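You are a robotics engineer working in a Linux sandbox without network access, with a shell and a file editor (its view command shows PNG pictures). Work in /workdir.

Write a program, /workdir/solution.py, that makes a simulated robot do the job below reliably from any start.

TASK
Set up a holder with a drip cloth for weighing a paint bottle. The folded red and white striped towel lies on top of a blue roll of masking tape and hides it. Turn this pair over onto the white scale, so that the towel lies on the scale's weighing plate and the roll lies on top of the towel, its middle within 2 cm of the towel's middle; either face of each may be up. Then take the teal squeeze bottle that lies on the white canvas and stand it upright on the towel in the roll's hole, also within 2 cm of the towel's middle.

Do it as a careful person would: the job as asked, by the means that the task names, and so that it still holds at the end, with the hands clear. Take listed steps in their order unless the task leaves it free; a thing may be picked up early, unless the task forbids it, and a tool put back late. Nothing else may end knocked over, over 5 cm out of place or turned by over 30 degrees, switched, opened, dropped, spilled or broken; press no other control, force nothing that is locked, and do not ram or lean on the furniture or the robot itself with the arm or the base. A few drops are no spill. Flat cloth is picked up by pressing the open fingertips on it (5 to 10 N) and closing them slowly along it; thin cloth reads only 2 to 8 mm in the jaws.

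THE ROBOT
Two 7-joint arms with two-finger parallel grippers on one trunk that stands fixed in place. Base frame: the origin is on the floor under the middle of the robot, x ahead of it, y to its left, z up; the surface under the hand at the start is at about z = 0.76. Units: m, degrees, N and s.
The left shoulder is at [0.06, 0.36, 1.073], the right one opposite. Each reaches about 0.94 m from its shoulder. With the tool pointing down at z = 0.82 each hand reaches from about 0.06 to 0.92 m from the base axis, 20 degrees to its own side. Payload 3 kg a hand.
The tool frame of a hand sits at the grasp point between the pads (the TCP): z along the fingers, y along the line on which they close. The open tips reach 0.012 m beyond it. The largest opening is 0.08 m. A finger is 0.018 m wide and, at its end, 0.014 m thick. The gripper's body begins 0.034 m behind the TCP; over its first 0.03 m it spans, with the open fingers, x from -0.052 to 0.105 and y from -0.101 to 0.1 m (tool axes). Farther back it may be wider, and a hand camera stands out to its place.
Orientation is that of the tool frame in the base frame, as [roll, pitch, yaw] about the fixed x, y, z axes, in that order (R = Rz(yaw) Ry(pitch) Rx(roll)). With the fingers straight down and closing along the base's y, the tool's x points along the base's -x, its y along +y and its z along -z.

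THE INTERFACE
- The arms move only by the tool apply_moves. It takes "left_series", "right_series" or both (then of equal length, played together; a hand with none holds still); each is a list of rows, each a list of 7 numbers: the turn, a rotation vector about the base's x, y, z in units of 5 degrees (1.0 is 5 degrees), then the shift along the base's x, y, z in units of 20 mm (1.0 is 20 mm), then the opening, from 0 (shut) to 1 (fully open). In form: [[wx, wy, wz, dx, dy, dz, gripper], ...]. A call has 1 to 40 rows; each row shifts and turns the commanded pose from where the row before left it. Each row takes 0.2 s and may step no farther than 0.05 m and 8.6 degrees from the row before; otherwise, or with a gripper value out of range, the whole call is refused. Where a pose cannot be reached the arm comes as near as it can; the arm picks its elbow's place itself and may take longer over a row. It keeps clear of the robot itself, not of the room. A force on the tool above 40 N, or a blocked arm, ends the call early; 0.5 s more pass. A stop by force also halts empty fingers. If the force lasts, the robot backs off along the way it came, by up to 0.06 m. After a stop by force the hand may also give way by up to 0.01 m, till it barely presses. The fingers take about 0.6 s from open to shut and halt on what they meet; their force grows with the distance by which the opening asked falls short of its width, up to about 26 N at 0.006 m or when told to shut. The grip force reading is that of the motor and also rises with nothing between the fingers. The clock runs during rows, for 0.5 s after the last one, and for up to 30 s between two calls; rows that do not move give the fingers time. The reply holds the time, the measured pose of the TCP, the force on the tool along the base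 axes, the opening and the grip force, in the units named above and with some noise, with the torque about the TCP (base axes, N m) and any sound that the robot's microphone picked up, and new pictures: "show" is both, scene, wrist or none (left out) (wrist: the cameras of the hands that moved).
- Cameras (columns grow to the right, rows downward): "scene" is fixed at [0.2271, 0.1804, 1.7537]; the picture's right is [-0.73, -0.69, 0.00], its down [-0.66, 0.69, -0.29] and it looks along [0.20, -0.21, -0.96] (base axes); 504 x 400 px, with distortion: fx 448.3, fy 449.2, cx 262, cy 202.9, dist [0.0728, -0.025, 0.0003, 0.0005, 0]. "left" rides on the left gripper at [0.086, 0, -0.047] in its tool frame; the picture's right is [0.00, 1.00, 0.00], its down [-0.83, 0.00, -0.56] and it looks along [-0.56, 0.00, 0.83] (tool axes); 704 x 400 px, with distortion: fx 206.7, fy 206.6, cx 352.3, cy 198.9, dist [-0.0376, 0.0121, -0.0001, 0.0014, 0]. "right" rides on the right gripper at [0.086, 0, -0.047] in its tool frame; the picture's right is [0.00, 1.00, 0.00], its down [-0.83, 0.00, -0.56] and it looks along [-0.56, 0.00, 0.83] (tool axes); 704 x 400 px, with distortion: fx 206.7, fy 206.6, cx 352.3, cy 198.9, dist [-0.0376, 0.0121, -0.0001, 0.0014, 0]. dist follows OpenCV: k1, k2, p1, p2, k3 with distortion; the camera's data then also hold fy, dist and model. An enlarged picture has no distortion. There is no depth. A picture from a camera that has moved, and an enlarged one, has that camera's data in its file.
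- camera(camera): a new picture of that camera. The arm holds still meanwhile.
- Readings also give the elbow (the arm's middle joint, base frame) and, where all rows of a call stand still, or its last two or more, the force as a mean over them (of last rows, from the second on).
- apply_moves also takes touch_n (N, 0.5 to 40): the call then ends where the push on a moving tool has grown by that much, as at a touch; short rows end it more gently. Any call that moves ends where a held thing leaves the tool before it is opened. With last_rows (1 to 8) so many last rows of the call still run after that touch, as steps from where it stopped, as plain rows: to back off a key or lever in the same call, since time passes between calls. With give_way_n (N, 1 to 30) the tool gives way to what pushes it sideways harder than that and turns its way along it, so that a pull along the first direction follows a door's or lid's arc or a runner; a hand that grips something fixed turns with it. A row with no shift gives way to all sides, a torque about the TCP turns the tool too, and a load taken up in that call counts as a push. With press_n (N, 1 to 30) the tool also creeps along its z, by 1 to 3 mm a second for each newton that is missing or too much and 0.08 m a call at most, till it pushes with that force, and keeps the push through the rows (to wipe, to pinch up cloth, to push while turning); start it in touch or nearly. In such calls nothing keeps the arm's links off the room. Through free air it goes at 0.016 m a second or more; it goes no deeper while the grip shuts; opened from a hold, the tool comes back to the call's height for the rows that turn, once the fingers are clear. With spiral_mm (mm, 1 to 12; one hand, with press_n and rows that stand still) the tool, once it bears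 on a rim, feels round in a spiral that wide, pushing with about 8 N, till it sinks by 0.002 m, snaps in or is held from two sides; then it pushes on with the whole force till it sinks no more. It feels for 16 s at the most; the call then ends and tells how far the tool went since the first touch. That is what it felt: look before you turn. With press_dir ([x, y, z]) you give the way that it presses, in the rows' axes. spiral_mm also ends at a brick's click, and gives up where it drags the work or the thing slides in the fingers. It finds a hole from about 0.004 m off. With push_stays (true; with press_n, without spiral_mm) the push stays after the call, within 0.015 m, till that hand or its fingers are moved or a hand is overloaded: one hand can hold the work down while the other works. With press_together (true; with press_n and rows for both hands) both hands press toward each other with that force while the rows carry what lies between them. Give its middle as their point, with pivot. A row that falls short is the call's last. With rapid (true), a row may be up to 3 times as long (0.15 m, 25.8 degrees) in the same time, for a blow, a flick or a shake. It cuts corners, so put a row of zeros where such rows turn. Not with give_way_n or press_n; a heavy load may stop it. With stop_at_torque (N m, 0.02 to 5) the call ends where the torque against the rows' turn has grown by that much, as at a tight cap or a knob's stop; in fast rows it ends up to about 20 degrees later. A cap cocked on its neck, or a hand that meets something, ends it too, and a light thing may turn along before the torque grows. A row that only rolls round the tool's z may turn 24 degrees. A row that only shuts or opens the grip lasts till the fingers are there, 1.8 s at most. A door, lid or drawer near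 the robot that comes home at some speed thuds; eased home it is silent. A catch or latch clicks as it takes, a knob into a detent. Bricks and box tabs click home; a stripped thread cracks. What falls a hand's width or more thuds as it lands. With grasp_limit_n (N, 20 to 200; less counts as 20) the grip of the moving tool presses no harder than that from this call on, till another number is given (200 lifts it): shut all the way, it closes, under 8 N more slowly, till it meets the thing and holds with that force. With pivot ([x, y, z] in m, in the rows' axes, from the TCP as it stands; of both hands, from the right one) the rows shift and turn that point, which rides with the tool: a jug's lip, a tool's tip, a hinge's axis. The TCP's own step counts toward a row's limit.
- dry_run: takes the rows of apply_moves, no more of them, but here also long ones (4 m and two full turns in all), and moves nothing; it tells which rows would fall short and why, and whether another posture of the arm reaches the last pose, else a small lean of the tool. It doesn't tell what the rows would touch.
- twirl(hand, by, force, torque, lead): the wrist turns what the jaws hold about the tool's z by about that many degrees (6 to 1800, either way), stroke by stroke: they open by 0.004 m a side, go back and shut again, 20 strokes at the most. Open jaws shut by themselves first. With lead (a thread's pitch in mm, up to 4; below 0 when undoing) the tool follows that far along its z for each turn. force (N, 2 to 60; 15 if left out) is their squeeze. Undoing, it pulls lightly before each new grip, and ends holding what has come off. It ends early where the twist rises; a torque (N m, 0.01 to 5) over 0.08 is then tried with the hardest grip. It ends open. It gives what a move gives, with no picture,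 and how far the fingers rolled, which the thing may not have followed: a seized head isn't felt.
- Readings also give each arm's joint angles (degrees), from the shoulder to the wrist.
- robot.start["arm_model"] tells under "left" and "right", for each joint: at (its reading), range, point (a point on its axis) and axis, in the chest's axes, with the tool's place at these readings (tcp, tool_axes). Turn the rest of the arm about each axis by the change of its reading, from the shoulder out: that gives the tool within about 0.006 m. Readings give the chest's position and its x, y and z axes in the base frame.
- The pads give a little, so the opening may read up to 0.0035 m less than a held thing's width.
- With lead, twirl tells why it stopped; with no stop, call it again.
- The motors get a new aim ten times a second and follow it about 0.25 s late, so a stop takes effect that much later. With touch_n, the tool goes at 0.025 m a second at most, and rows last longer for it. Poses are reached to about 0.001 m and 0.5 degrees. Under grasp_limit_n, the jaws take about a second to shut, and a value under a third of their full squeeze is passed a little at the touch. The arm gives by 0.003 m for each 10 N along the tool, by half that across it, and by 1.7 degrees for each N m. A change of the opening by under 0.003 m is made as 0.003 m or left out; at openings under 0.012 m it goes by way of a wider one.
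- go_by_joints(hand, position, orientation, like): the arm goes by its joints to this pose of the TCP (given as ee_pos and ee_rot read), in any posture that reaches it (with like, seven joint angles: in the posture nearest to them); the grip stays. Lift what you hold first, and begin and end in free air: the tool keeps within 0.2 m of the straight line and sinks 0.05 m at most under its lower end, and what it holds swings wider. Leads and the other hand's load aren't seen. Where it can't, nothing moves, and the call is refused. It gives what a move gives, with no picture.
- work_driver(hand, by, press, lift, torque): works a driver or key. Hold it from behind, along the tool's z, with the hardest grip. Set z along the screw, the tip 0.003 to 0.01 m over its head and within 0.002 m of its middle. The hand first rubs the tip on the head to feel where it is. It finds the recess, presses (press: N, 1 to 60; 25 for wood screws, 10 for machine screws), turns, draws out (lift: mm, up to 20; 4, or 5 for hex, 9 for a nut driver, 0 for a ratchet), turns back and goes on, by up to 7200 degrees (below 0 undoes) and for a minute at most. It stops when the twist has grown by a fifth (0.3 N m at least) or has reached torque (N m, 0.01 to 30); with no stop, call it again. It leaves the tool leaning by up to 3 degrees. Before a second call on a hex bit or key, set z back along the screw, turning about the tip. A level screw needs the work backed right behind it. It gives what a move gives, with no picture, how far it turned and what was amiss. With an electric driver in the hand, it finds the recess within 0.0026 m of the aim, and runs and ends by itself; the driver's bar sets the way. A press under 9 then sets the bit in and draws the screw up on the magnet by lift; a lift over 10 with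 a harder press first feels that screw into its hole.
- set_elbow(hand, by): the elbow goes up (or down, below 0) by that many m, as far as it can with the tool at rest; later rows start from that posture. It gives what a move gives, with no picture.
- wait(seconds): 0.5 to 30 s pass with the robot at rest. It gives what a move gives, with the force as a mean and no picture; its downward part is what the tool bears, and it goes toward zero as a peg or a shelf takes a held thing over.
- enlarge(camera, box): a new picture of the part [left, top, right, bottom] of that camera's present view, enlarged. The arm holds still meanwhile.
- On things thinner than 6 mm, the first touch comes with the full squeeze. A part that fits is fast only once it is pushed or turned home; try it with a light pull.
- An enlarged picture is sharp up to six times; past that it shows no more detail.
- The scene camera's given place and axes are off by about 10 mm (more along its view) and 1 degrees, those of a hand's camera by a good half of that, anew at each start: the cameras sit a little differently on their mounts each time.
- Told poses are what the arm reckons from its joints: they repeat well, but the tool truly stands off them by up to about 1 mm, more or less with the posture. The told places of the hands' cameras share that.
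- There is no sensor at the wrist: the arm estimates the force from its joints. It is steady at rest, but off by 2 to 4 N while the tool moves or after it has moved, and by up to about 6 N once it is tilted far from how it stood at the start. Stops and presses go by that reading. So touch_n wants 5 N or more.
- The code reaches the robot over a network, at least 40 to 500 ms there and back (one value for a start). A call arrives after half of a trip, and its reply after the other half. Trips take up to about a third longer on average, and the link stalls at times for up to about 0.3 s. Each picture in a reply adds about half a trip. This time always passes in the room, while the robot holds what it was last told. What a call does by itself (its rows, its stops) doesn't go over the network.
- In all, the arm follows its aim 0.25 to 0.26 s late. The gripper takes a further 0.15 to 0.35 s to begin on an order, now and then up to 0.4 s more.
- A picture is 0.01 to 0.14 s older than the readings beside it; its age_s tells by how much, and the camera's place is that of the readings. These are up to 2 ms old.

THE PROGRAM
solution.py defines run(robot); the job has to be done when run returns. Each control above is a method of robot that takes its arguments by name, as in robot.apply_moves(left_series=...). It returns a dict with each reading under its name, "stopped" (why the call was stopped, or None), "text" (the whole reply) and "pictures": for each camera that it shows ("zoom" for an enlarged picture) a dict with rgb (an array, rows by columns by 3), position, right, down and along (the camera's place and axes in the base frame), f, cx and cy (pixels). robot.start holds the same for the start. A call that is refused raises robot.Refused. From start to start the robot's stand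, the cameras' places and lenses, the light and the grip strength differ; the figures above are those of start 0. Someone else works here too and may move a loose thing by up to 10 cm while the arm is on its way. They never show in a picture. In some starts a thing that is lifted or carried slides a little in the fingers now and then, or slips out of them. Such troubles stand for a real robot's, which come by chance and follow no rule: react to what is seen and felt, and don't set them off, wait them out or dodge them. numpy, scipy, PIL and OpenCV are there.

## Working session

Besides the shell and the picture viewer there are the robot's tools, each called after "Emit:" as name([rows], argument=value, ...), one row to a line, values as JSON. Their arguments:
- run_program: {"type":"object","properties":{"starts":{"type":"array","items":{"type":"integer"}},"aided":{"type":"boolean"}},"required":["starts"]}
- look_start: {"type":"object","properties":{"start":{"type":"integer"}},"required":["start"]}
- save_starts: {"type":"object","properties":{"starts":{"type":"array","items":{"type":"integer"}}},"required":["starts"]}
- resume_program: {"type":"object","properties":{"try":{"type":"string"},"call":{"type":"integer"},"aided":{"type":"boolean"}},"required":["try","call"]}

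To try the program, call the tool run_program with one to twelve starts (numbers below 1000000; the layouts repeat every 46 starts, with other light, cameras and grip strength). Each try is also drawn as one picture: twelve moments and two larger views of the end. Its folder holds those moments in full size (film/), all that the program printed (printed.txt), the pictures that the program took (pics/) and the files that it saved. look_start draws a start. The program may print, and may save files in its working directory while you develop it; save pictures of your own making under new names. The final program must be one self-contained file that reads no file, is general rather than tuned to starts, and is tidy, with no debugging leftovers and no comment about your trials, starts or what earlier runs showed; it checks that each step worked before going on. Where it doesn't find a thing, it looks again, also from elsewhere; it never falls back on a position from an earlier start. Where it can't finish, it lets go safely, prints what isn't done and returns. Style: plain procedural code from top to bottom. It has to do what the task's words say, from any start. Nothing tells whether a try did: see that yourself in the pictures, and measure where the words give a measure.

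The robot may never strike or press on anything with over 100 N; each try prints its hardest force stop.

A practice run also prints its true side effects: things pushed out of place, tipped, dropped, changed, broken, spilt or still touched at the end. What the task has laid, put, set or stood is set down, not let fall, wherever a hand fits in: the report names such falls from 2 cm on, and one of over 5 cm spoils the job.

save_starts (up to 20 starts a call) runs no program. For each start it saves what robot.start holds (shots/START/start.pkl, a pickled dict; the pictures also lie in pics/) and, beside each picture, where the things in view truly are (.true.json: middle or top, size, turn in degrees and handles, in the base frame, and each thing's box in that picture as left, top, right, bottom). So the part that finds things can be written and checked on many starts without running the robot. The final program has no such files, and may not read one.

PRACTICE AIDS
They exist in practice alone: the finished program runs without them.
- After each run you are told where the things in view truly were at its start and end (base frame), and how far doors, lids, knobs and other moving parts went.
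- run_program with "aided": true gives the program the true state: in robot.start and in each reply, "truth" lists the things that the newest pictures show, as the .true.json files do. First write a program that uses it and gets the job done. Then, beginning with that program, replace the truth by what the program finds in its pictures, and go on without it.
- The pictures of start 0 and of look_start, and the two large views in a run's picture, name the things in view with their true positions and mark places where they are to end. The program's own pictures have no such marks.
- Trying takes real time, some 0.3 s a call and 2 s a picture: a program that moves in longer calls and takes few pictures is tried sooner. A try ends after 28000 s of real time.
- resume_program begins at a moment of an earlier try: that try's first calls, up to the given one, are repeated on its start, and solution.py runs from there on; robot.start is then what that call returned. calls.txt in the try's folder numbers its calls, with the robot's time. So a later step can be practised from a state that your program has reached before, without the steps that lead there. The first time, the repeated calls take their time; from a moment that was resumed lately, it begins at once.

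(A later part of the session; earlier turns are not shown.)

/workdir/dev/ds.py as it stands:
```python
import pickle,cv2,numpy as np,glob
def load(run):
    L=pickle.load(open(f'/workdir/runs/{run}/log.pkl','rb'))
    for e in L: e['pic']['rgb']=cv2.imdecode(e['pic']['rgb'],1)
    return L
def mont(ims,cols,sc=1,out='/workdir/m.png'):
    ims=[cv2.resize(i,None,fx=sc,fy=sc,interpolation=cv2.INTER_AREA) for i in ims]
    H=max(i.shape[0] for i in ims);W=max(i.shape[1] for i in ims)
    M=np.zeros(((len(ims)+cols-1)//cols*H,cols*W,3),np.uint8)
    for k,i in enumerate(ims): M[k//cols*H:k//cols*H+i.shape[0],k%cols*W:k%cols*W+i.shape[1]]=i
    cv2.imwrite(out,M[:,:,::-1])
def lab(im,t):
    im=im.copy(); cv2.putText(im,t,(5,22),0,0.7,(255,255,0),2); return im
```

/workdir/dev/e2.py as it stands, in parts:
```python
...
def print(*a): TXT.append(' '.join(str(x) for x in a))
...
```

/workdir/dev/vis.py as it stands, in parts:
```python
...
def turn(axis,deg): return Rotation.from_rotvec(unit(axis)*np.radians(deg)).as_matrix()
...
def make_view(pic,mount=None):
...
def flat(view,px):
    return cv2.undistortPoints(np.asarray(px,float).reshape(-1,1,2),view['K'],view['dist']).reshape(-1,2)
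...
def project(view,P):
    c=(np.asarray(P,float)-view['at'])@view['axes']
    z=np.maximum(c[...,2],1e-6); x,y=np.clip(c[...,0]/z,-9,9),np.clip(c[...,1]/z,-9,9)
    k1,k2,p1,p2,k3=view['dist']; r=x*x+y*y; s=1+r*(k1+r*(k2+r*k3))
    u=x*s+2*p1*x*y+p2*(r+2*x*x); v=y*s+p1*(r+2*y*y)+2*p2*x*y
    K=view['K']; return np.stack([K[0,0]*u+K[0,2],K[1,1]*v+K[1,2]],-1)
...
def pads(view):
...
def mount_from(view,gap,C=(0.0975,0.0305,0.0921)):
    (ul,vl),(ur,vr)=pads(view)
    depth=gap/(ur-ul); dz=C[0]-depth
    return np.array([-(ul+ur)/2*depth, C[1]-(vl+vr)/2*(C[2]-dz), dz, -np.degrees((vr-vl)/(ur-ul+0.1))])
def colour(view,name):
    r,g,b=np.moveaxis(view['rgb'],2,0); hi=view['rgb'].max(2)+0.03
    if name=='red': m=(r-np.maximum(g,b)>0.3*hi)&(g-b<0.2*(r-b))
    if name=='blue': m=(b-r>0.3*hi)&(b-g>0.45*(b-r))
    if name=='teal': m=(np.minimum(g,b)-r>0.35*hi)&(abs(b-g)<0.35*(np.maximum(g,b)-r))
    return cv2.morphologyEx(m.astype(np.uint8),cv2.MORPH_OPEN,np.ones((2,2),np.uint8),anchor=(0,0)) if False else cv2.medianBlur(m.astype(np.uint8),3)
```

View /workdir/m.png

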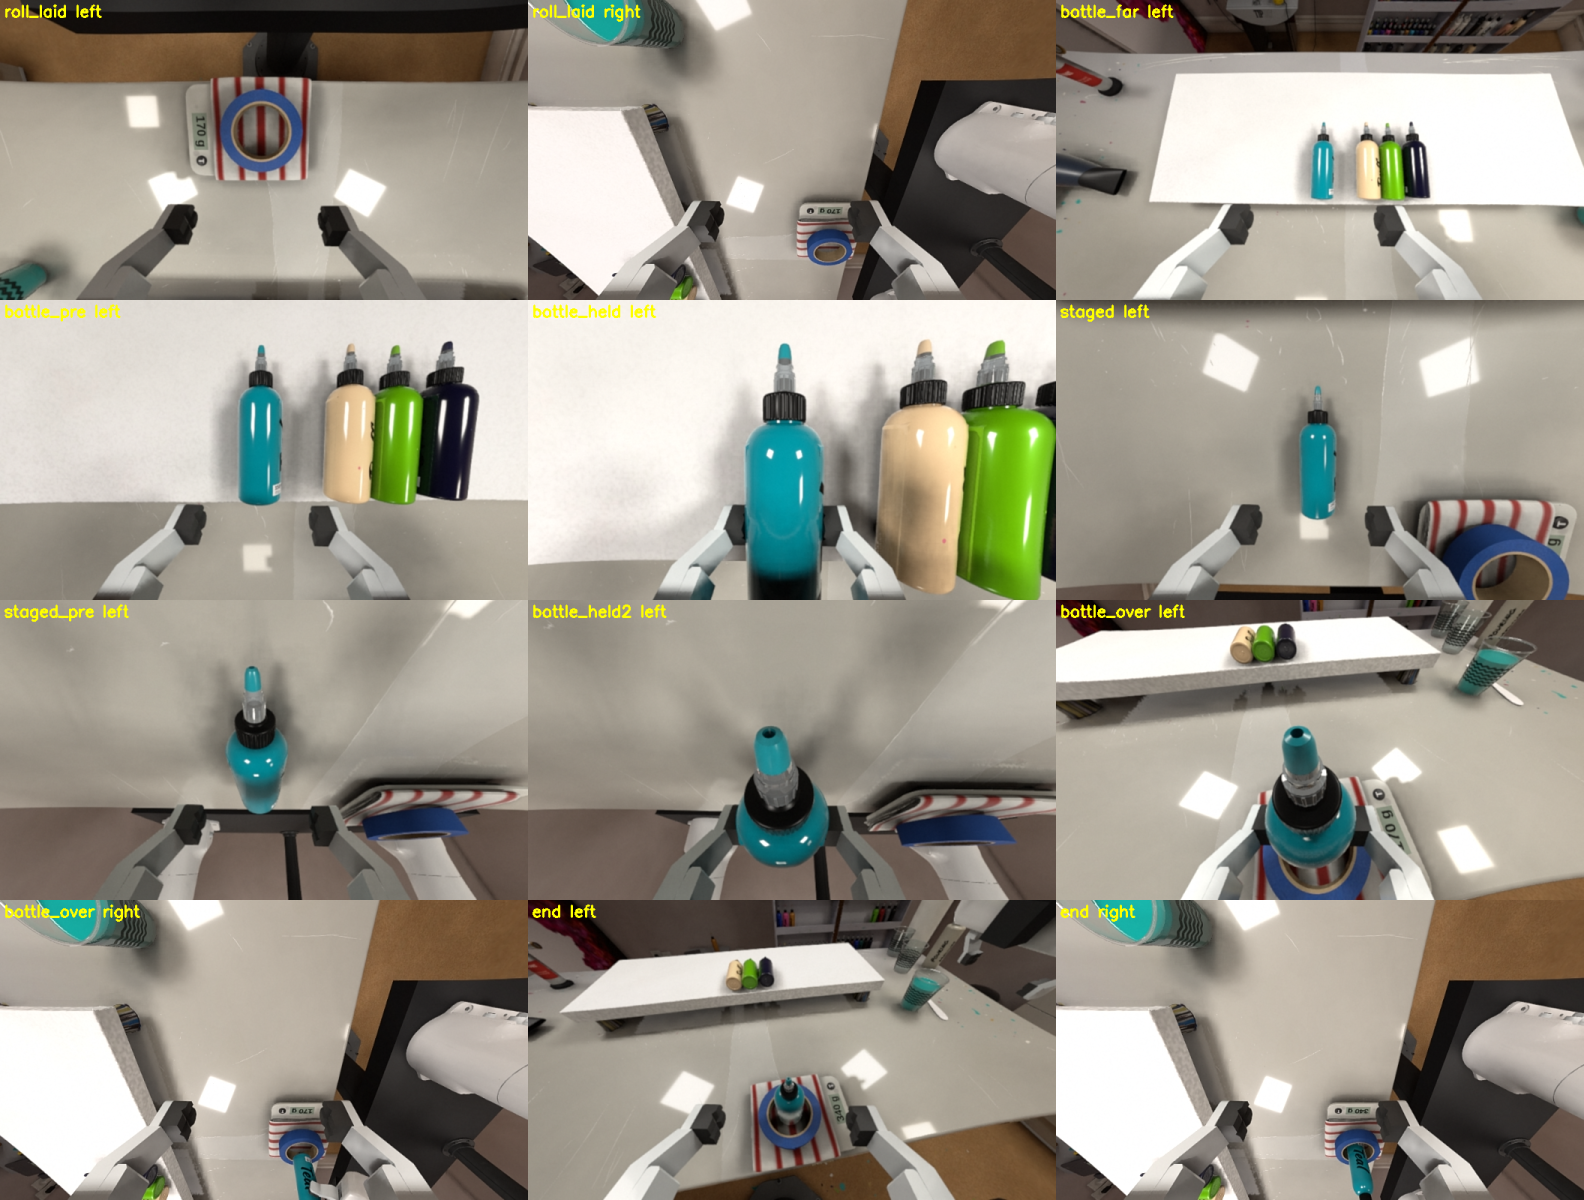

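```bash
cd /workdir/dev; cat > t2.py <<'E'
from ds import *; from vis import *
np.set_printoptions(precision=4,suppress=True,linewidth=160)
# orthophotos of bottle, towel, scale at true pose with pad calibration
def ortho(view,c,half,res):
    n=int(2*half/res); g=(np.arange(n)-(n-1)/2)*res
    P=np.stack(np.broadcast_arrays(c[0]+g[None,:],c[1]+g[:,None],c[2]),-1)
    uv=project(view,P).astype(np.float32)
    return cv2.remap(view['rgb'],uv[...,0],uv[...,1],cv2.INTER_LINEAR)
ims=[]
for s in (0,3,6):
    L=load('012_start%d'%s); E={(e['tag'],e['cam']):e for e in L}
    m=mount_from(make_view(E['A','left']['pic']),0.08); print(m)
    for tag,n,dz,half in (('towel_near','folded tea towel',0.0085,0.125),('A','white paint scale',0.009,0.125),('bottle_pre','teal paint bottle',0,0.1),('laid','folded tea towel',0.0085,0.125)):
        e=E[tag,'left']; v=make_view(e['pic'],m); c=np.array(e['truth'][n]['centre'])+[0,0,dz]
        o=np.clip(ortho(v,c,half,half/200)*190,0,255).astype(np.uint8)
        for k in range(-12,13):
            p=int(round(199.5+k*0.01/(half/200)))
            if 0<=p<400: o[195:205,p]=(255,255,0) if k%5 else (255,0,255); o[p,195:205]=(255,255,0) if k%5 else (255,0,255)
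        ims.append(o)
mont(ims,4)
E
python3 t2.py
```

```text
[ 0.0046 -0.0047 -0.0038 -0.5268]
[-0.0044 -0.0013  0.0018  0.0252]
[ 0.0022 -0.002  -0.0139  0.0298]
```

View /workdir/m.png

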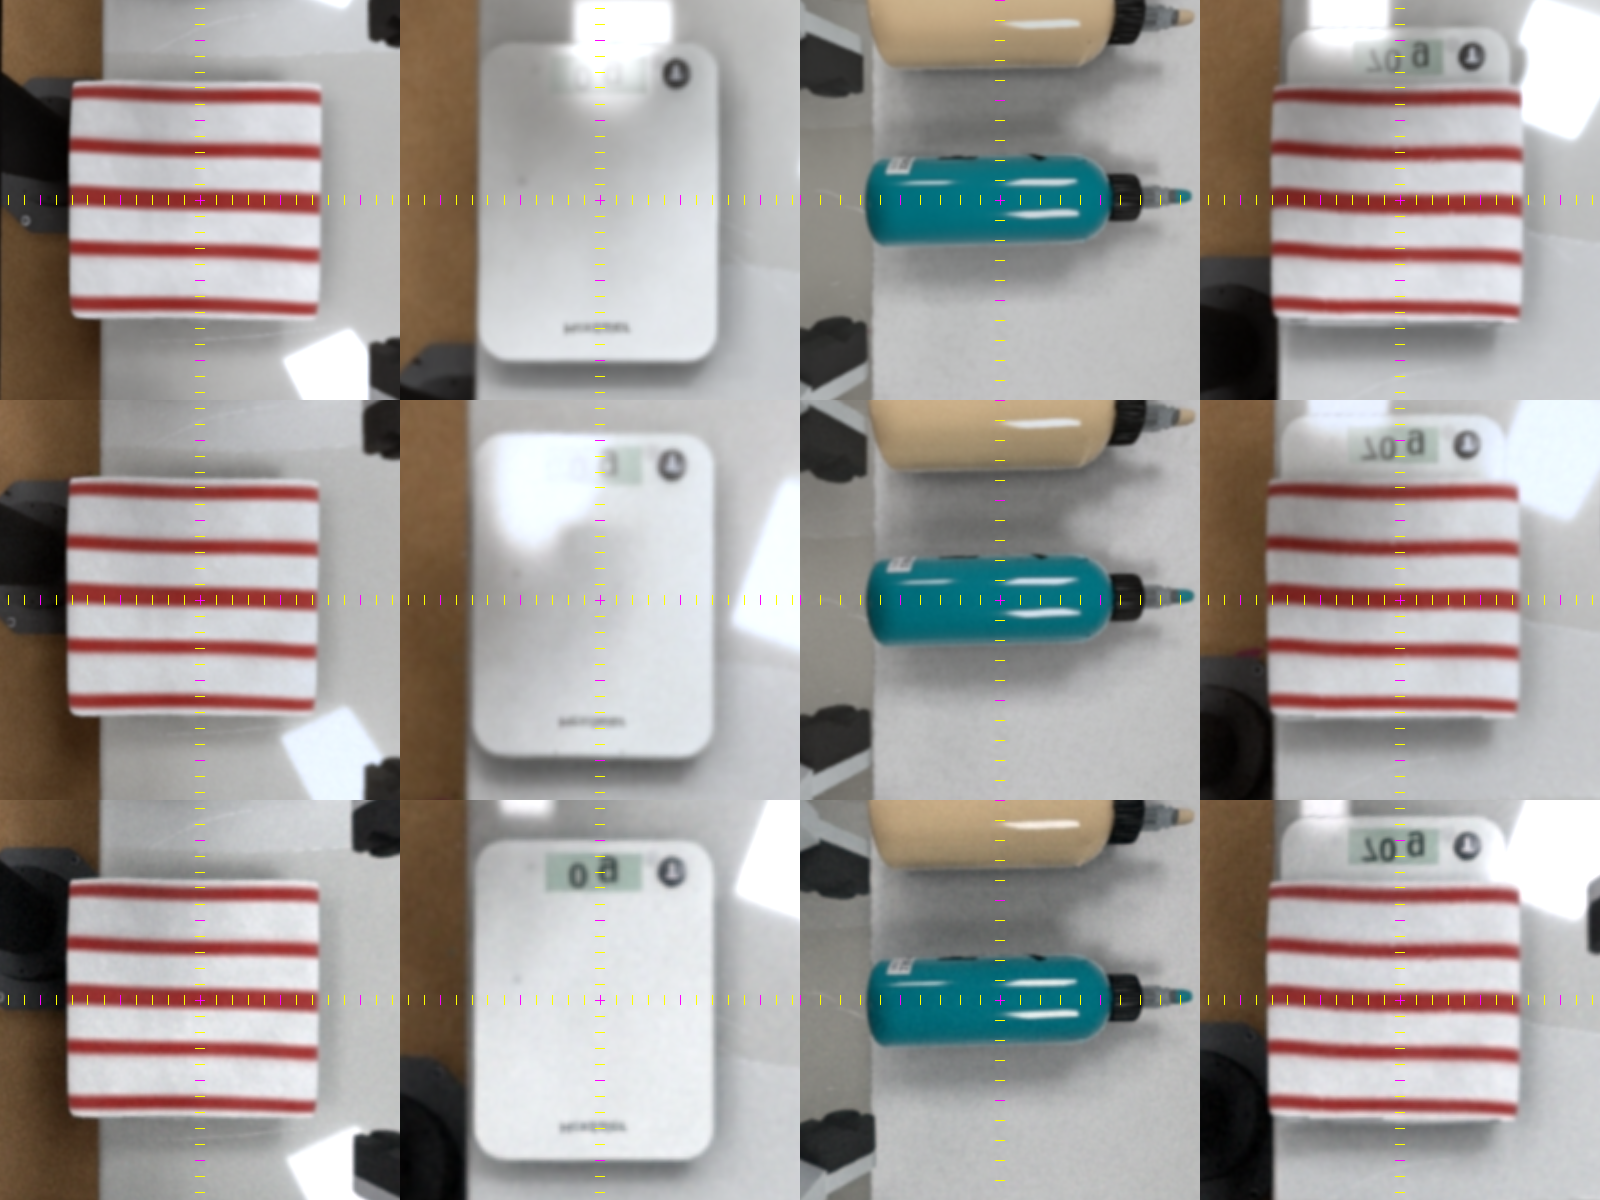

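```bash
cd /workdir/dev; cat > t3.py <<'E'
from ds import *; from vis import *
np.set_printoptions(precision=4,suppress=True,linewidth=160)
A=np.radians(np.arange(0,360,10)); DIRS=np.stack([np.cos(A),np.sin(A)])
def lathe(profile):
    return np.concatenate([np.column_stack([r*DIRS[0],r*DIRS[1],np.full(36,t)]) for t,r in profile])
def norm(view,P):
    c=(P-view['at'])@view['axes']; return c[:,:2]/np.maximum(c[:,2:],0.01)
def shapes(p):
    a,b,top,r,h,t0,br,t1,t2,t3=p
    return {'towel':np.array([[x*a,y*b,top] for x in(-1,1) for y in(-1,1)]),'roll':lathe([(-h,r),(h,r)]),
     'bottle':lathe([(t0,br-0.004),(t0+0.005,br),(t1,br),(t1+0.7*(t2-t1),0.0185),(t2,0.012),(t3,0.002)])}
p0=np.array([0.078,0.07,0.0085,0.056,0.0125,-0.063,0.022,0.036,0.054,0.095])
NAME={'towel':'folded tea towel','roll':'masking tape','bottle':'teal paint bottle'};COL={'towel':'red','roll':'blue','bottle':'teal'}
use={'towel':['A','B','C','towel_near','laid'],'roll':['laid','roll_near','roll_pre','roll_laid'],'bottle':['bottle_far','bottle_pre','staged']}
D=[]
for s in (0,1,3,5,6,8,10):
    L=load('012_start%d'%s); E={(e['tag'],e['cam']):e for e in L}
    (ul,vl),(ur,vr)=pads(make_view(E['A','left']['pic'])); m=mount_from(make_view(E['A','left']['pic']),0.08)
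    for k in use:
        for tag in use[k]:
            e=E[tag,'left']; v=make_view(e['pic'],m); t=e['truth'][NAME[k]]; c=np.array(t['centre'])
            R=turn(Z,t['yaw']) if k!='bottle' else turn(Z,t['yaw']+90)@turn(Y,90)
            hull=cv2.convexHull(project(v,c+shapes(p0)[k]@R.T).astype(np.int32))
            g=np.zeros((400,704),np.uint8); cv2.fillConvexPoly(g,hull,1); g=cv2.dilate(g,np.ones((17,17),np.uint8))
            yy,xx=np.nonzero(g&colour(v,COL[k])); 
            h=(flat(v,np.column_stack([xx,yy]))@DIRS).max(0)+0.3/207
            D.append((s,k,tag,e['pic'],(ul,vl,ur,vr),c,R,h))
def res(x,each=False):
    C=x[:4]; sh=shapes(x[4:]); out=[]
    for s,k,tag,pic,(ul,vl,ur,vr),c,R,h in D:
        depth=0.08/(ur-ul); dz=C[0]-depth
        m=np.array([C[3]-(ul+ur)/2*depth, C[1]-(vl+vr)/2*(0.0921-dz), dz, C[2]-np.degrees((vr-vl)/(ur-ul+0.1))])
        axes=np.column_stack([pic['right'],pic['down'],pic['along']]); v=dict(at=pic['position']+axes@m[:3],axes=axes@turn(Z,m[3]))
        out.append((h-(norm(v,c+sh[k]@R.T)@DIRS).max(0))*((c-v['at'])@v['axes'][:,2])*1000)
    return out if each else np.concatenate(out)
x0=np.r_[0.0975,0.0305,0,0,p0]
print(np.std(res(x0)))
r=least_squares(res,x0,loss='soft_l1',x_scale=np.r_[1e-3,1e-3,.3,1e-3,[1e-3]*10]); print(r.x,np.std(r.fun))
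import collections; T=collections.defaultdict(list)
for d,o in zip(D,res(r.x,True)):
    sh=np.linalg.lstsq(np.column_stack([DIRS.T,np.ones(36)]),o,rcond=None)[0]; T[d[1],d[2]].append(np.r_[sh,np.std(o-DIRS.T@sh[:2])])
for k,v in T.items(): print(k,np.round(np.mean(v,0),1),np.round(np.std(v,0),1))
E
python3 t3.py
```

```text
6.334369870445925
[ 0.1001  0.0321  0.5457 -0.0001  0.0703  0.0776  0.0021  0.0561  0.0118 -0.0607  0.0207  0.0109  0.0535  0.0903] 4.593390471683128
('towel', 'A') [-0.6 -0.8  1.   1. ] [1.4 1.4 0.4 0.3]
('towel', 'B') [ 0.2  4.4 -0.9  2.4] [1.8 8.1 5.4 2.2]
('towel', 'C') [ 0.6  1.1 -0.3  0.8] [1.3 0.7 0.8 0.1]
('towel', 'towel_near') [-1.   0.3 -0.5  0.8] [0.6 0.6 0.3 0.1]
('towel', 'laid') [-0.7 -0.7 -0.3  1.1] [1.2 0.8 0.2 0.3]
('roll', 'laid') [0.7 0.5 0.3 0.3] [1.2 1.8 0.4 0. ]
('roll', 'roll_near') [ 0.2 -0.3  0.2  0.2] [0.4 1.1 0.2 0. ]
('roll', 'roll_pre') [ 0.3 -0.2 -0.2  0.5] [0.5 0.5 0.2 0.1]
('roll', 'roll_laid') [ 0.1 -0.3 -0.2  0.2] [0.5 1.3 0.2 0. ]
('bottle', 'bottle_far') [-0.1  9.4 -6.7  4.9] [1.1 6.1 3.6 2.6]
('bottle', 'bottle_pre') [0.  0.4 0.4 0.7] [0.5 0.5 0.2 0.1]
('bottle', 'staged') [-0.5 -0.4  0.5  0.6] [0.8 0.4 0.2 0.1]
```

```bash
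cd /workdir/dev; sed -i "s/,(t2,0.012),(t3,0.002)\])/,(t2,0.012)])/; s/\['A','B','C'/['A','C'/; s/p0=np.array(\[0.078,0.07,/p0=np.array([0.07,0.078,/; s/np.ones((17,17),np.uint8)/np.ones((15,15),np.uint8)/; s/0.5\*(t2-t1)/0.7*(t2-t1)/" t3.py; python3 t3.py
python3 - <<'E'
import sys; sys.path.insert(0,'/workdir/dev')
from ds import *
L=load('012_start0'); T=L[0]['truth']
for n in ('folded tea towel','teal paint bottle','teal paint bottle cap','teal paint bottle nozzle','white paint scale pan'): print(T[n])
print([e['truth']['teal paint bottle'] for e in L if e['tag']=='end'][0])
E
```

```text
3.516128559591188
[ 0.0999  0.0329  0.4098 -0.0001  0.0705  0.0796  0.0006  0.0558  0.0129 -0.0616  0.0208  0.0177  0.0493  0.095 ] 1.5555748828272973
('towel', 'A') [-0.2 -0.8  0.3  1.1] [1.7 1.7 0.4 0.3]
('towel', 'C') [0.5 0.4 0.6 1.1] [1.3 0.8 0.7 0.3]
('towel', 'towel_near') [-1.2 -0.8  0.2  1. ] [0.9 1.  0.2 0.3]
('towel', 'laid') [-0.7 -0.7 -0.4  1.2] [1.1 1.2 0.2 0.3]
('roll', 'laid') [0.5 0.9 0.2 0.3] [1.2 1.8 0.4 0. ]
('roll', 'roll_near') [0.2 0.4 0.3 0.2] [0.4 1.1 0.2 0. ]
('roll', 'roll_pre') [ 0.5  0.3 -0.4  0.4] [0.5 0.5 0.2 0.1]
('roll', 'roll_laid') [ 0.1  0.4 -0.1  0.2] [0.5 1.3 0.2 0. ]
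('bottle', 'bottle_far') [-0.1 -1.2 -0.6  0.6] [1.5 1.2 0.2 0.1]
('bottle', 'bottle_pre') [-0.2  0.8  0.1  0.6] [0.6 0.4 0.2 0. ]
('bottle', 'staged') [-0.5  0.1  0.2  0.7] [0.8 0.4 0.1 0. ]
{'name': 'folded tea towel', 'centre': [0.35, 0.15, 0.793], 'size': [0.158, 0.164, 0.017], 'yaw': -90.0, 'tilt': 0, 'foot_top_z': [0.784, 0.802]}
{'name': 'teal paint bottle', 'centre': [0.774, 0.092, 0.87], 'size': [0.044, 0.043, 0.122], 'yaw': -91.0, 'tilt': 90, 'foot_top_z': [0.848, 0.892]}
{'name': 'teal paint bottle cap', 'centre': [0.831, 0.091, 0.87], 'size': [0.024, 0.023, 0.014], 'yaw': -91.0, 'tilt': 90, 'foot_top_z': [0.858, 0.882]}
{'name': 'teal paint bottle nozzle', 'centre': [0.849, 0.09, 0.87], 'handles': [[0.845, 0.09, 0.87]], 'moves': 'turns', 'axis': [1.0, -0.02, 0.0], 'pivot': [0.839, 0.09, 0.87], 'now': 0.0, 'shut_open': [0.0, 180.0]}
{'name': 'white paint scale pan', 'top': [0.365, -0.102, 0.778], 'size': [0.126, 0.12], 'yaw': 0.0}
{'name': 'teal paint bottle', 'centre': [0.368, -0.099, 0.855], 'size': [0.044, 0.043, 0.122], 'yaw': -101.0, 'tilt': 0, 'foot_top_z': [0.795, 0.916]}
```

```bash
cd /workdir/dev; cat > p1.py <<'E'
"""Lay the towel on the scale, the tape roll on the towel, and stand the teal bottle in the roll."""
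import cv2
import numpy as np
from scipy.optimize import least_squares
from scipy.spatial.transform import Rotation

X, Y, Z = np.eye(3)

# Sizes of the things, in m.
TABLE = 0.76
SCALE_TOP = TABLE + 0.018
TOWEL_THICK = 0.017
TOWEL_HALF = 0.079
TOWEL_TOP = SCALE_TOP + TOWEL_THICK
ROLL_HEIGHT = 0.025
ROLL_RADIUS = 0.056
ROLL_WALL = 0.047
BOTTLE_RADIUS = 0.022
BOTTLE_HALF = 0.061
BUTTON = np.array([0.048, -0.097, 0.0])  # from the middle of the weighing plate

ANGLES = np.radians(np.arange(0, 360, 10))
CIRCLE = np.stack([np.cos(ANGLES), np.sin(ANGLES)])


# ---------------------------------------------------------------- geometry

def unit(v):
    v = np.asarray(v, float)
    return v / np.linalg.norm(v, axis=-1, keepdims=True)


def turn(axis, degrees):
    return Rotation.from_rotvec(unit(axis) * np.radians(degrees)).as_matrix()


def heading(v):
    return np.degrees(np.arctan2(v[1], v[0]))


def wrap(angle, period=360):
    return (angle + period / 2) % period - period / 2


def apart(a, b):
    """Distance seen from above."""
    return float(np.hypot(a[0] - b[0], a[1] - b[1]))


def at_height(p, z):
    return np.array([p[0], p[1], z])


def lathe(profile):
    """Points on a round body, from (height, radius) pairs."""
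    return np.vstack([np.column_stack([r * CIRCLE.T, np.full(len(ANGLES), h)]) for h, r in profile])


# The coloured part of each thing, about its middle.
SHAPES = {
    "towel": np.array([[x, y, z] for x in (-0.078, 0.078) for y in (-0.069, 0.069) for z in (0.0, 0.006)]),
    "roll": lathe([(-ROLL_HEIGHT / 2, ROLL_RADIUS), (ROLL_HEIGHT / 2, ROLL_RADIUS)]),
    "bottle": lathe([(-0.0615, 0.018), (-0.057, 0.0213), (0.025, 0.021), (0.04, 0.018), (0.049, 0.012)]),
}


# ---------------------------------------------------------------- pictures

def make_view(picture, mount):
    """A white-balanced picture with its camera; mount corrects the camera's told place and roll."""
    axes = np.column_stack([picture["right"], picture["down"], picture["along"]])
    rgb = cv2.GaussianBlur(picture["rgb"].astype(np.float32), (0, 0), 0.7)
    high, low = rgb.max(2), rgb.min(2)
    grey = (high - low < 0.3 * high) & (high < 245) & (high > np.percentile(high, 45))
    white = np.median(rgb[grey], axis=0) if grey.sum() > 1000 else np.full(3, 200, np.float32)
    lens = np.array([[picture["f"], 0, picture["cx"]], [0, picture.get("fy", picture["f"]), picture["cy"]], [0, 0, 1]])
    return {"at": picture["position"] + axes @ mount[:3], "axes": axes @ turn(Z, mount[3]), "lens": lens,
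            "dist": np.array(picture.get("dist", np.zeros(5)), float), "rgb": rgb / white}


def undistort(view, pixels):
    return cv2.undistortPoints(np.asarray(pixels, float).reshape(-1, 1, 2), view["lens"], view["dist"]).reshape(-1, 2)


def ideal(view, points):
    """Where points lie on the camera's ideal picture plane."""
    local = (points - view["at"]) @ view["axes"]
    return np.clip(local[..., :2] / np.maximum(local[..., 2:], 0.005), -5, 5)


def project(view, points):
    x, y = np.moveaxis(ideal(view, points), -1, 0)
    k1, k2, p1, p2, k3 = view["dist"]
    r = np.minimum(x * x + y * y, 5)
    gain = 1 + r * (k1 + r * (k2 + r * k3))
    u = x * gain + 2 * p1 * x * y + p2 * (r + 2 * x * x)
    v = y * gain + 2 * p2 * x * y + p1 * (r + 2 * y * y)
    return np.stack([u, v], -1) * np.diag(view["lens"])[:2] + view["lens"][:2, 2]


def sample(view, image, points):
    """The image's values where a grid of points shows in it; 0 outside."""
    pixels = project(view, points).astype(np.float32)
    return cv2.remap(image, pixels[..., 0], pixels[..., 1], cv2.INTER_LINEAR)


def table_grid(z, step):
    """Level points over the part of the table that the hands work on."""
    x, y = np.meshgrid(np.arange(0.2, 1.1, step), np.arange(-0.5, 0.5, step))
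    return np.dstack([x, y, np.full_like(x, z)])


def measure_mount(view, gap):
    """The camera's offset on its mount, from where the two open finger pads show; None if they are unclear."""
    grey = view["rgb"].mean(2)
    corners = []
    for inward, left in ((1, 215), (-1, 385)):
        patch = cv2.resize(grey[235:325, left:left + 105], None, fx=4, fy=4, interpolation=cv2.INTER_CUBIC)
        dark, behind = np.percentile(patch, 3), np.median(patch[:100])
        count, labels, stats, _ = cv2.connectedComponentsWithStats(np.uint8(patch < 0.55 * dark + 0.45 * behind))
        if count < 2:
            return None
        v, u = np.nonzero(labels == 1 + np.argmax(stats[1:, cv2.CC_STAT_AREA]))
        tip = v < v.min() + 120
        ends = np.column_stack([u[tip], v[tip]])[[np.argmax(inward * u[tip]), np.argmin(v[tip])]]
        corners.append(np.diag(undistort(view, ends / 4 + [left - 0.375, 235 - 0.375])))
    (left_u, left_v), (right_u, right_v) = corners
    depth = gap / (right_u - left_u)
    forward = 0.0999 - depth
    mount = np.array([-(left_u + right_u) / 2 * depth, 0.0329 - (left_v + right_v) / 2 * (0.0921 - forward), forward,
                      0.2 - np.degrees((right_v - left_v) / (right_u - left_u + 0.1))])
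    return mount if np.all(np.abs(mount) < [0.015, 0.015, 0.025, 2.5]) else None


def colour_mask(view, thing):
    r, g, b = np.moveaxis(view["rgb"], 2, 0)
    bright = view["rgb"].max(2) + 0.03
    if thing == "towel":
        mask = (r - np.maximum(g, b) > 0.3 * bright) & (g - b < 0.2 * (r - b))
    elif thing == "roll":
        mask = (b - r > 0.3 * bright) & (b - g > 0.45 * (b - r))
    else:
        mask = (np.minimum(g, b) - r > 0.35 * bright) & (abs(b - g) < 0.35 * (np.maximum(g, b) - r))
    return cv2.medianBlur(np.uint8(mask), 3)


def outline(view, thing, points):
    """How far the thing's colour reaches in each direction of the picture, from the blobs at these points."""
    count, labels, stats, _ = cv2.connectedComponentsWithStats(colour_mask(view, thing))
    near = np.zeros(labels.shape, np.uint8)
    cv2.fillConvexPoly(near, cv2.convexHull(project(view, points).astype(np.int32)), 1)
    area = stats[:, cv2.CC_STAT_AREA]
    inside = np.bincount(labels[near > 0], minlength=count) > 0.2 * area
    inside[0] = False
    if not inside.any() or area[inside].sum() < 40:
        return None
    v, u = np.nonzero((inside & (area > 0.06 * area[inside].max()))[labels])
    hull = cv2.convexHull(np.column_stack([u, v]).astype(np.int32))
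    return (undistort(view, hull) @ CIRCLE).max(0) + 0.3 / view["lens"][0, 0]


def fit(views, thing, middle, axes, freedom, region=None):
    """Shift and turn the thing's shape until its outline matches the views.

    freedom holds the likely change: three shifts in m and three turns in degrees, on the base's axes.
    """
    shape = SHAPES[thing]
    seen = [(view, outline(view, thing, middle + 1.1 * shape @ axes.T if region is None else region)) for view in views]
    seen = [(view, reach) for view, reach in seen if reach is not None]
    if not seen:
        return None

    def placed(x):
        change = x * freedom
        return middle + change[:3], Rotation.from_rotvec(change[3:], degrees=True).as_matrix() @ axes

    def misses(x):
        p, r = placed(x)
        return np.concatenate([1000 * (reach - (ideal(view, p + shape @ r.T) @ CIRCLE).max(0))
                               * max(0.03, (p - view["at"]) @ view["axes"][:, 2]) for view, reach in seen])

    def cost(x):
        miss = misses(x)
        softness = np.where(miss > 0, 4.0, 1.0)  # a hidden part only makes an outline smaller
        return np.r_[miss / (1 + (miss / softness) ** 2) ** 0.3, 3 * x]

    x = least_squares(cost, np.zeros(6), max_nfev=25, ftol=1e-3).x
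    p, r = placed(x)
    return {"middle": p, "axes": r, "miss": float(np.abs(misses(x)).mean()) / 1000}


def blobs(view, thing, z):
    """The largest patches of the thing's colour, as points on the level z."""
    step = 0.004
    grid = table_grid(z, step)
    mask = sample(view, colour_mask(view, thing), grid)
    size = 11 if thing == "towel" else 3
    count, labels = cv2.connectedComponents(cv2.dilate(mask, np.ones((size, size), np.uint8)))
    found = sorted((grid[(labels == k) & (mask > 0)] for k in range(1, count)), key=len, reverse=True)
    return [points for points in found[:3] if len(points) * step ** 2 > 0.0008]


def box_of(points):
    """Middle and heading of the long side of the smallest box round level points."""
    middle, (first, second), angle = cv2.minAreaRect(points[:, :2].astype(np.float32))
    return at_height(middle, points[0, 2]), angle if first >= second else angle + 90


def best_fit(fits, limit):
    fits = [found for found in fits if found and found["miss"] < limit]
    return min(fits, key=lambda found: found["miss"], default=None)


def see_towel(view, z):
    for points in blobs(view, "towel", z):
        middle, angle = box_of(points)
        fits = [fit([view], "towel", middle, turn(Z, angle + quarter), [0.05, 0.05, 0.001, 0, 0, 20], points)
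                for quarter in (0, 90)]
        if best_fit(fits, 0.03):
            return best_fit(fits, 0.03)
    return None


def see_roll(view, z):
    return best_fit([fit([view], "roll", box_of(points)[0], np.eye(3), [0.05, 0.05, 0.001, 0, 0, 0], points)
                     for points in blobs(view, "roll", z)], 0.005)


def see_lying_bottle(view, z):
    """The bottle on its side, at about the height z; its third axis points to the black cap."""
    fits = []
    for points in blobs(view, "bottle", z):
        middle, angle = box_of(points)
        freedom = [0.1, 0.1, 0.1, 0, 0, 30]
        ways = [fit([view], "bottle", middle, turn(Z, angle + half) @ turn(Y, 90), freedom, points) for half in (0, 180)]
        if all(ways):
            fits.append(min(ways, key=lambda way: cap_brightness(view, way)))
    return best_fit(fits, 0.0025)


def cap_brightness(view, bottle):
    cap = bottle["middle"] + lathe([(0.055, 0.004), (0.06, 0.004)]) @ bottle["axes"].T
    return float(np.median(sample(view, view["rgb"], cap[None]).max(2)))


def scale_rim(grow):
    """Points along the scale's four sides, about the middle of its weighing plate."""
    x, y, along = 0.075 + grow, 0.1 + grow, np.linspace(-1, 1, 15)
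    sides = [(side * x, 0.08 * k) for side in (-1, 1) for k in along] + \
            [(0.055 * k, side * y) for side in (-1, 1) for k in along]
    return np.array([[a, b - 0.018, 0] for a, b in sides])


def scale_scores(view, buttons, yaws):
    """How well the scale's rim and green display show, for each guess of its button's place and its yaw."""
    spin = Rotation.from_euler("z", np.reshape(yaws, (-1, 1)), degrees=True).as_matrix()

    def colours(points):
        return sample(view, view["rgb"], buttons[:, None] + np.einsum("gij,pj->gpi", spin, points - BUTTON)) + 0.02

    def green(points):
        rgb = colours(np.array(points))
        return (rgb[..., 1] / rgb.mean(2) - 1).mean(1)

    rim = np.log(colours(scale_rim(-0.003)).mean(2) / colours(scale_rim(0.003)).mean(2))
    across = np.linspace(-0.027, 0.027, 10)
    display = green([[x, y, 0] for x in across for y in (-0.106, -0.088)])
    plain = green([[x, y, 0] for x in across for y in (-0.114, -0.08)])
    return np.clip(rim / 0.08, -0.3, 1).mean(1) + np.clip((display - plain) / 0.08, 0, 0.5)


def see_scale(view):
    """The middle of the weighing plate and the scale's yaw, starting from the round dark button."""
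    grid = table_grid(SCALE_TOP, 0.002)
    grey = sample(view, np.ascontiguousarray(view["rgb"].max(2)), grid)
    radius = np.hypot(*np.mgrid[-8:9, -8:9])
    disc = np.float32((radius > 1.5) & (radius < 4.2))
    around = cv2.erode(grey, np.uint8((radius > 6.2) & (radius < 7.6)))
    spot = (around - cv2.filter2D(grey, -1, disc / disc.sum())) / (around + 0.3)
    peaks = np.argwhere((spot > 0.1) & (spot == cv2.dilate(spot, np.ones((15, 15)))))
    best = None
    for row, column in sorted(peaks, key=lambda peak: -spot[tuple(peak)])[:4]:
        button, yaw = grid[row, column], 0.0
        for shifts, turns in (([0], np.arange(-180, 180, 1.5)), (np.linspace(-0.002, 0.002, 5), np.arange(-3, 3.1, 0.5))):
            guesses = np.array([[dx, dy, 0, yaw + angle] for dx in shifts for dy in shifts for angle in turns])
            scores = scale_scores(view, button + guesses[:, :3], guesses[:, 3])
            button, yaw = button + guesses[scores.argmax(), :3], guesses[scores.argmax(), 3]
        if scores.max() > (best["score"] if best else 0.5):
            best = {"middle": button - turn(Z, yaw) @ BUTTON, "yaw": yaw, "score": float(scores.max())}
    return best
E
cat > t4.py <<'E'
from ds import *; from p1 import *; import time,collections
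np.set_printoptions(precision=1,suppress=True,linewidth=160)
T=collections.defaultdict(list); tm=collections.defaultdict(list)
for s in (0,1,3,5,6,8,10):
    L=load('012_start%d'%s); E={(e['tag'],e['cam']):e for e in L}
    M={c:measure_mount(make_view(E['A',c]['pic'],np.zeros(4)),0.08) for c in ('left','right')}; print(s,M['left']*[1e3,1e3,1e3,1],M['right'] is not None and M['right']*[1e3,1e3,1e3,1])
    if M['right'] is None: M['right']=np.zeros(4)
    for k,tags in dict(scale=['A','B','C','towel_near','laid','roll_laid','A r','laid r','towel_over r'],towel=['A','B','C','towel_near','towel_pre','laid','roll_laid','end','laid r'],roll=['laid','roll_near','roll_pre','roll_laid','end','roll_laid r'],bottle=['bottle_far','bottle_pre','staged','staged_pre']).items():
        for tag in tags:
            cam='right' if tag.endswith(' r') else 'left'; e=E[tag.split()[0],cam]; v=make_view(e['pic'],M[cam])
            t=e['truth'].get({'towel':'folded tea towel','roll':'masking tape','bottle':'teal paint bottle','scale':'white paint scale pan'}[k])
            if t is None: continue
            c=np.array(t.get('centre',t.get('top'))); t0=time.process_time()
            f=see_scale(v) if k=='scale' else see_towel(v,c[2]) if k=='towel' else see_roll(v,c[2]) if k=='roll' else see_lying_bottle(v,0.83)
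            tm[k].append(time.process_time()-t0)
            if f is None: T[k,tag].append(None); continue
            yw=wrap(f['yaw']-t['yaw']) if k=='scale' else wrap(heading(f['axes'][:,0])-t['yaw']-90,180) if k=='towel' else wrap(heading(f['axes'][:,2])-t['yaw']-90) if k=='bottle' else 0
            T[k,tag].append(np.r_[(f['middle']-c)*1000,yw,f['score']*10 if k=='scale' else f['miss']*1000])
for k,v in T.items():
    g=[x for x in v if x is not None]; print(k,len(g),'/',len(v),*((np.mean(g,0),np.std(g,0),np.abs(g).max(0),'%.1f'%np.min(g,0)[-1]) if g else ()))
print({k:round(np.mean(v),2) for k,v in tm.items()})
E
python3 t4.py
```

```text
0 [ 4.6 -1.4 -1.4 -0.3] [4.1 2.7 1.3 0. ]
1 [-2.6  0.6  4.9  0.3] False
3 [-4.4  2.   4.2  0.2] False
5 [ 0.3  4.4 -1.1 -0.1] False
6 [  2.2   1.2 -11.5   0.2] False
8 [-0.6  5.  -8.5  0.8] False
10 [ 6.   2.5  6.  -0.4] False
('scale', 'A') 7 / 7 [ 0.3  1.3  0.  -0.1 11.9] [2.8 2.2 0.  0.6 2. ] [ 4.  5.  0.  1. 15.] 10.1
('scale', 'B') 7 / 7 [ 0.9  0.9  0.  -0.4 12.3] [2.4 2.6 0.  0.7 0.8] [ 3.6  4.6  0.   1.5 13.7] 11.1
('scale', 'C') 7 / 7 [ 0.5 -0.6  0.  -0.9 14.9] [2.3 1.9 0.  0.9 0.2] [ 3.7  2.8  0.   2.  15. ] 14.5
('scale', 'towel_near') 7 / 7 [-1.8  1.7  0.   0.7 14.5] [2.2 2.6 0.  0.6 0.2] [ 4.7  4.6  0.   1.5 14.8] 14.2
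('scale', 'laid') 7 / 7 [ 18.9 -22.8   0.  -23.5   9.6] [44.9 60.4  0.  55.8  1. ] [128.3 170.7   0.  160.   11.5] 8.6
('scale', 'roll_laid') 7 / 7 [-4.7  0.8  0.   1.9 10.4] [2.2 1.2 0.  0.6 1.1] [ 8.   2.1  0.   3.  12. ] 9.2
('scale', 'A r') 7 / 7 [-0.   2.8  0.   0.4 13. ] [3.  6.6 0.  0.6 1.6] [ 6.2 16.6  0.   1.5 15. ] 9.7
('scale', 'laid r') 7 / 7 [ 0.5  3.4  0.   0.6 10.8] [5.3 6.5 0.  1.3 1.6] [ 9.8 17.6  0.   2.5 12.5] 7.9
('scale', 'towel_over r') 7 / 7 [ 2.4  3.7  0.  -0.6  9.8] [3.5 6.8 0.  1.3 1. ] [ 8.8 18.2  0.   3.  11.3] 8.2
('towel', 'A') 7 / 7 [-0.6 -1.9  0.4  0.5  0.9] [1.8 1.  0.2 0.3 0.2] [3.4 4.1 0.8 0.9 1.2] 0.7
('towel', 'B') 7 / 7 [ 0.5 -6.7  0.3  0.5  2.2] [ 1.6 11.8  0.3  0.5  3.1] [ 2.5 35.5  0.8  1.2  9.8] 0.6
('towel', 'C') 7 / 7 [ 2.3 -2.   0.4  0.3  1. ] [0.8 1.4 0.5 0.5 0.3] [3.6 4.1 0.9 1.1 1.5] 0.5
('towel', 'towel_near') 7 / 7 [-1.1 -0.7 -0.2  0.7  0.8] [1.2 0.7 0.1 0.2 0.1] [2.4 1.7 0.4 1.1 0.9] 0.6
('towel', 'towel_pre') 4 / 7 [ -7.8 -15.6  -0.4 -44.3  15. ] [ 3.   2.8  0.1 75.6  6.3] [12.9 19.8  0.6 88.8 25.9] 11.2
('towel', 'laid') 7 / 7 [-0.4  0.7 -0.3  1.2  0.7] [1.3 1.1 0.  0.4 0.1] [2.  1.8 0.3 1.8 0.9] 0.6
('towel', 'roll_laid') 7 / 7 [-0.8 -0.6 -0.2  1.1  0.6] [1.2 0.8 0.1 0.3 0.2] [2.3 2.3 0.4 1.6 1.2] 0.4
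('towel', 'end') 7 / 7 [-1.  -1.3 -0.2  0.5  1.3] [1.3 2.  0.  0.4 0.2] [3.4 4.2 0.3 1.3 1.6] 1.0
('towel', 'laid r') 6 / 7 [-0.1 13.2  0.   0.6 13. ] [ 3.3 12.5  0.2 71.5  6.5] [ 4.  38.   0.3 88.4 23.7] 5.0
('roll', 'laid') 7 / 7 [0.2 0.3 0.1 0.  0.4] [1.7 1.  0.2 0.  0.1] [3.7 1.4 0.4 0.  0.5] 0.3
('roll', 'roll_near') 7 / 7 [0.4 0.2 0.2 0.  0.2] [1.  0.4 0.1 0.  0.1] [2.4 0.7 0.3 0.  0.3] 0.1
('roll', 'roll_pre') 7 / 7 [ 0.8  0.2 -0.1  0.   0.3] [0.6 0.4 0.1 0.  0. ] [1.9 0.7 0.3 0.  0.4] 0.3
('roll', 'roll_laid') 7 / 7 [ 0.4  0.  -0.1  0.   0.2] [1.2 0.5 0.1 0.  0. ] [2.8 0.8 0.2 0.  0.3] 0.2
('roll', 'end') 7 / 7 [ 0.   0.  -0.1  0.   0.5] [0.8 1.7 0.1 0.  0.1] [1.5 2.9 0.2 0.  0.7] 0.3
('roll', 'roll_laid r') 7 / 7 [-0.2  4.   0.3  0.   1.4] [2.8 8.4 0.6 0.  1.2] [ 4.8 22.4  1.5  0.   3.6] 0.4
('bottle', 'bottle_far') 7 / 7 [ 2.4 -0.3 -3.2 -0.4  0.5] [1.2 1.  1.7 0.1 0.1] [4.3 1.8 6.9 0.6 0.7] 0.4
('bottle', 'bottle_pre') 7 / 7 [-0.   0.1  0.1 -0.3  0.5] [0.4 0.6 0.5 0.1 0. ] [0.7 1.  0.8 0.5 0.5] 0.4
('bottle', 'staged') 7 / 7 [0.9 0.3 0.6 0.2 0.6] [0.4 0.8 0.6 0.4 0. ] [1.6 1.5 1.1 0.7 0.6] 0.5
('bottle', 'staged_pre') 0 / 7
{'scale': np.float64(0.04), 'towel': np.float64(0.04), 'roll': np.float64(0.03), 'bottle': np.float64(0.04)}
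```

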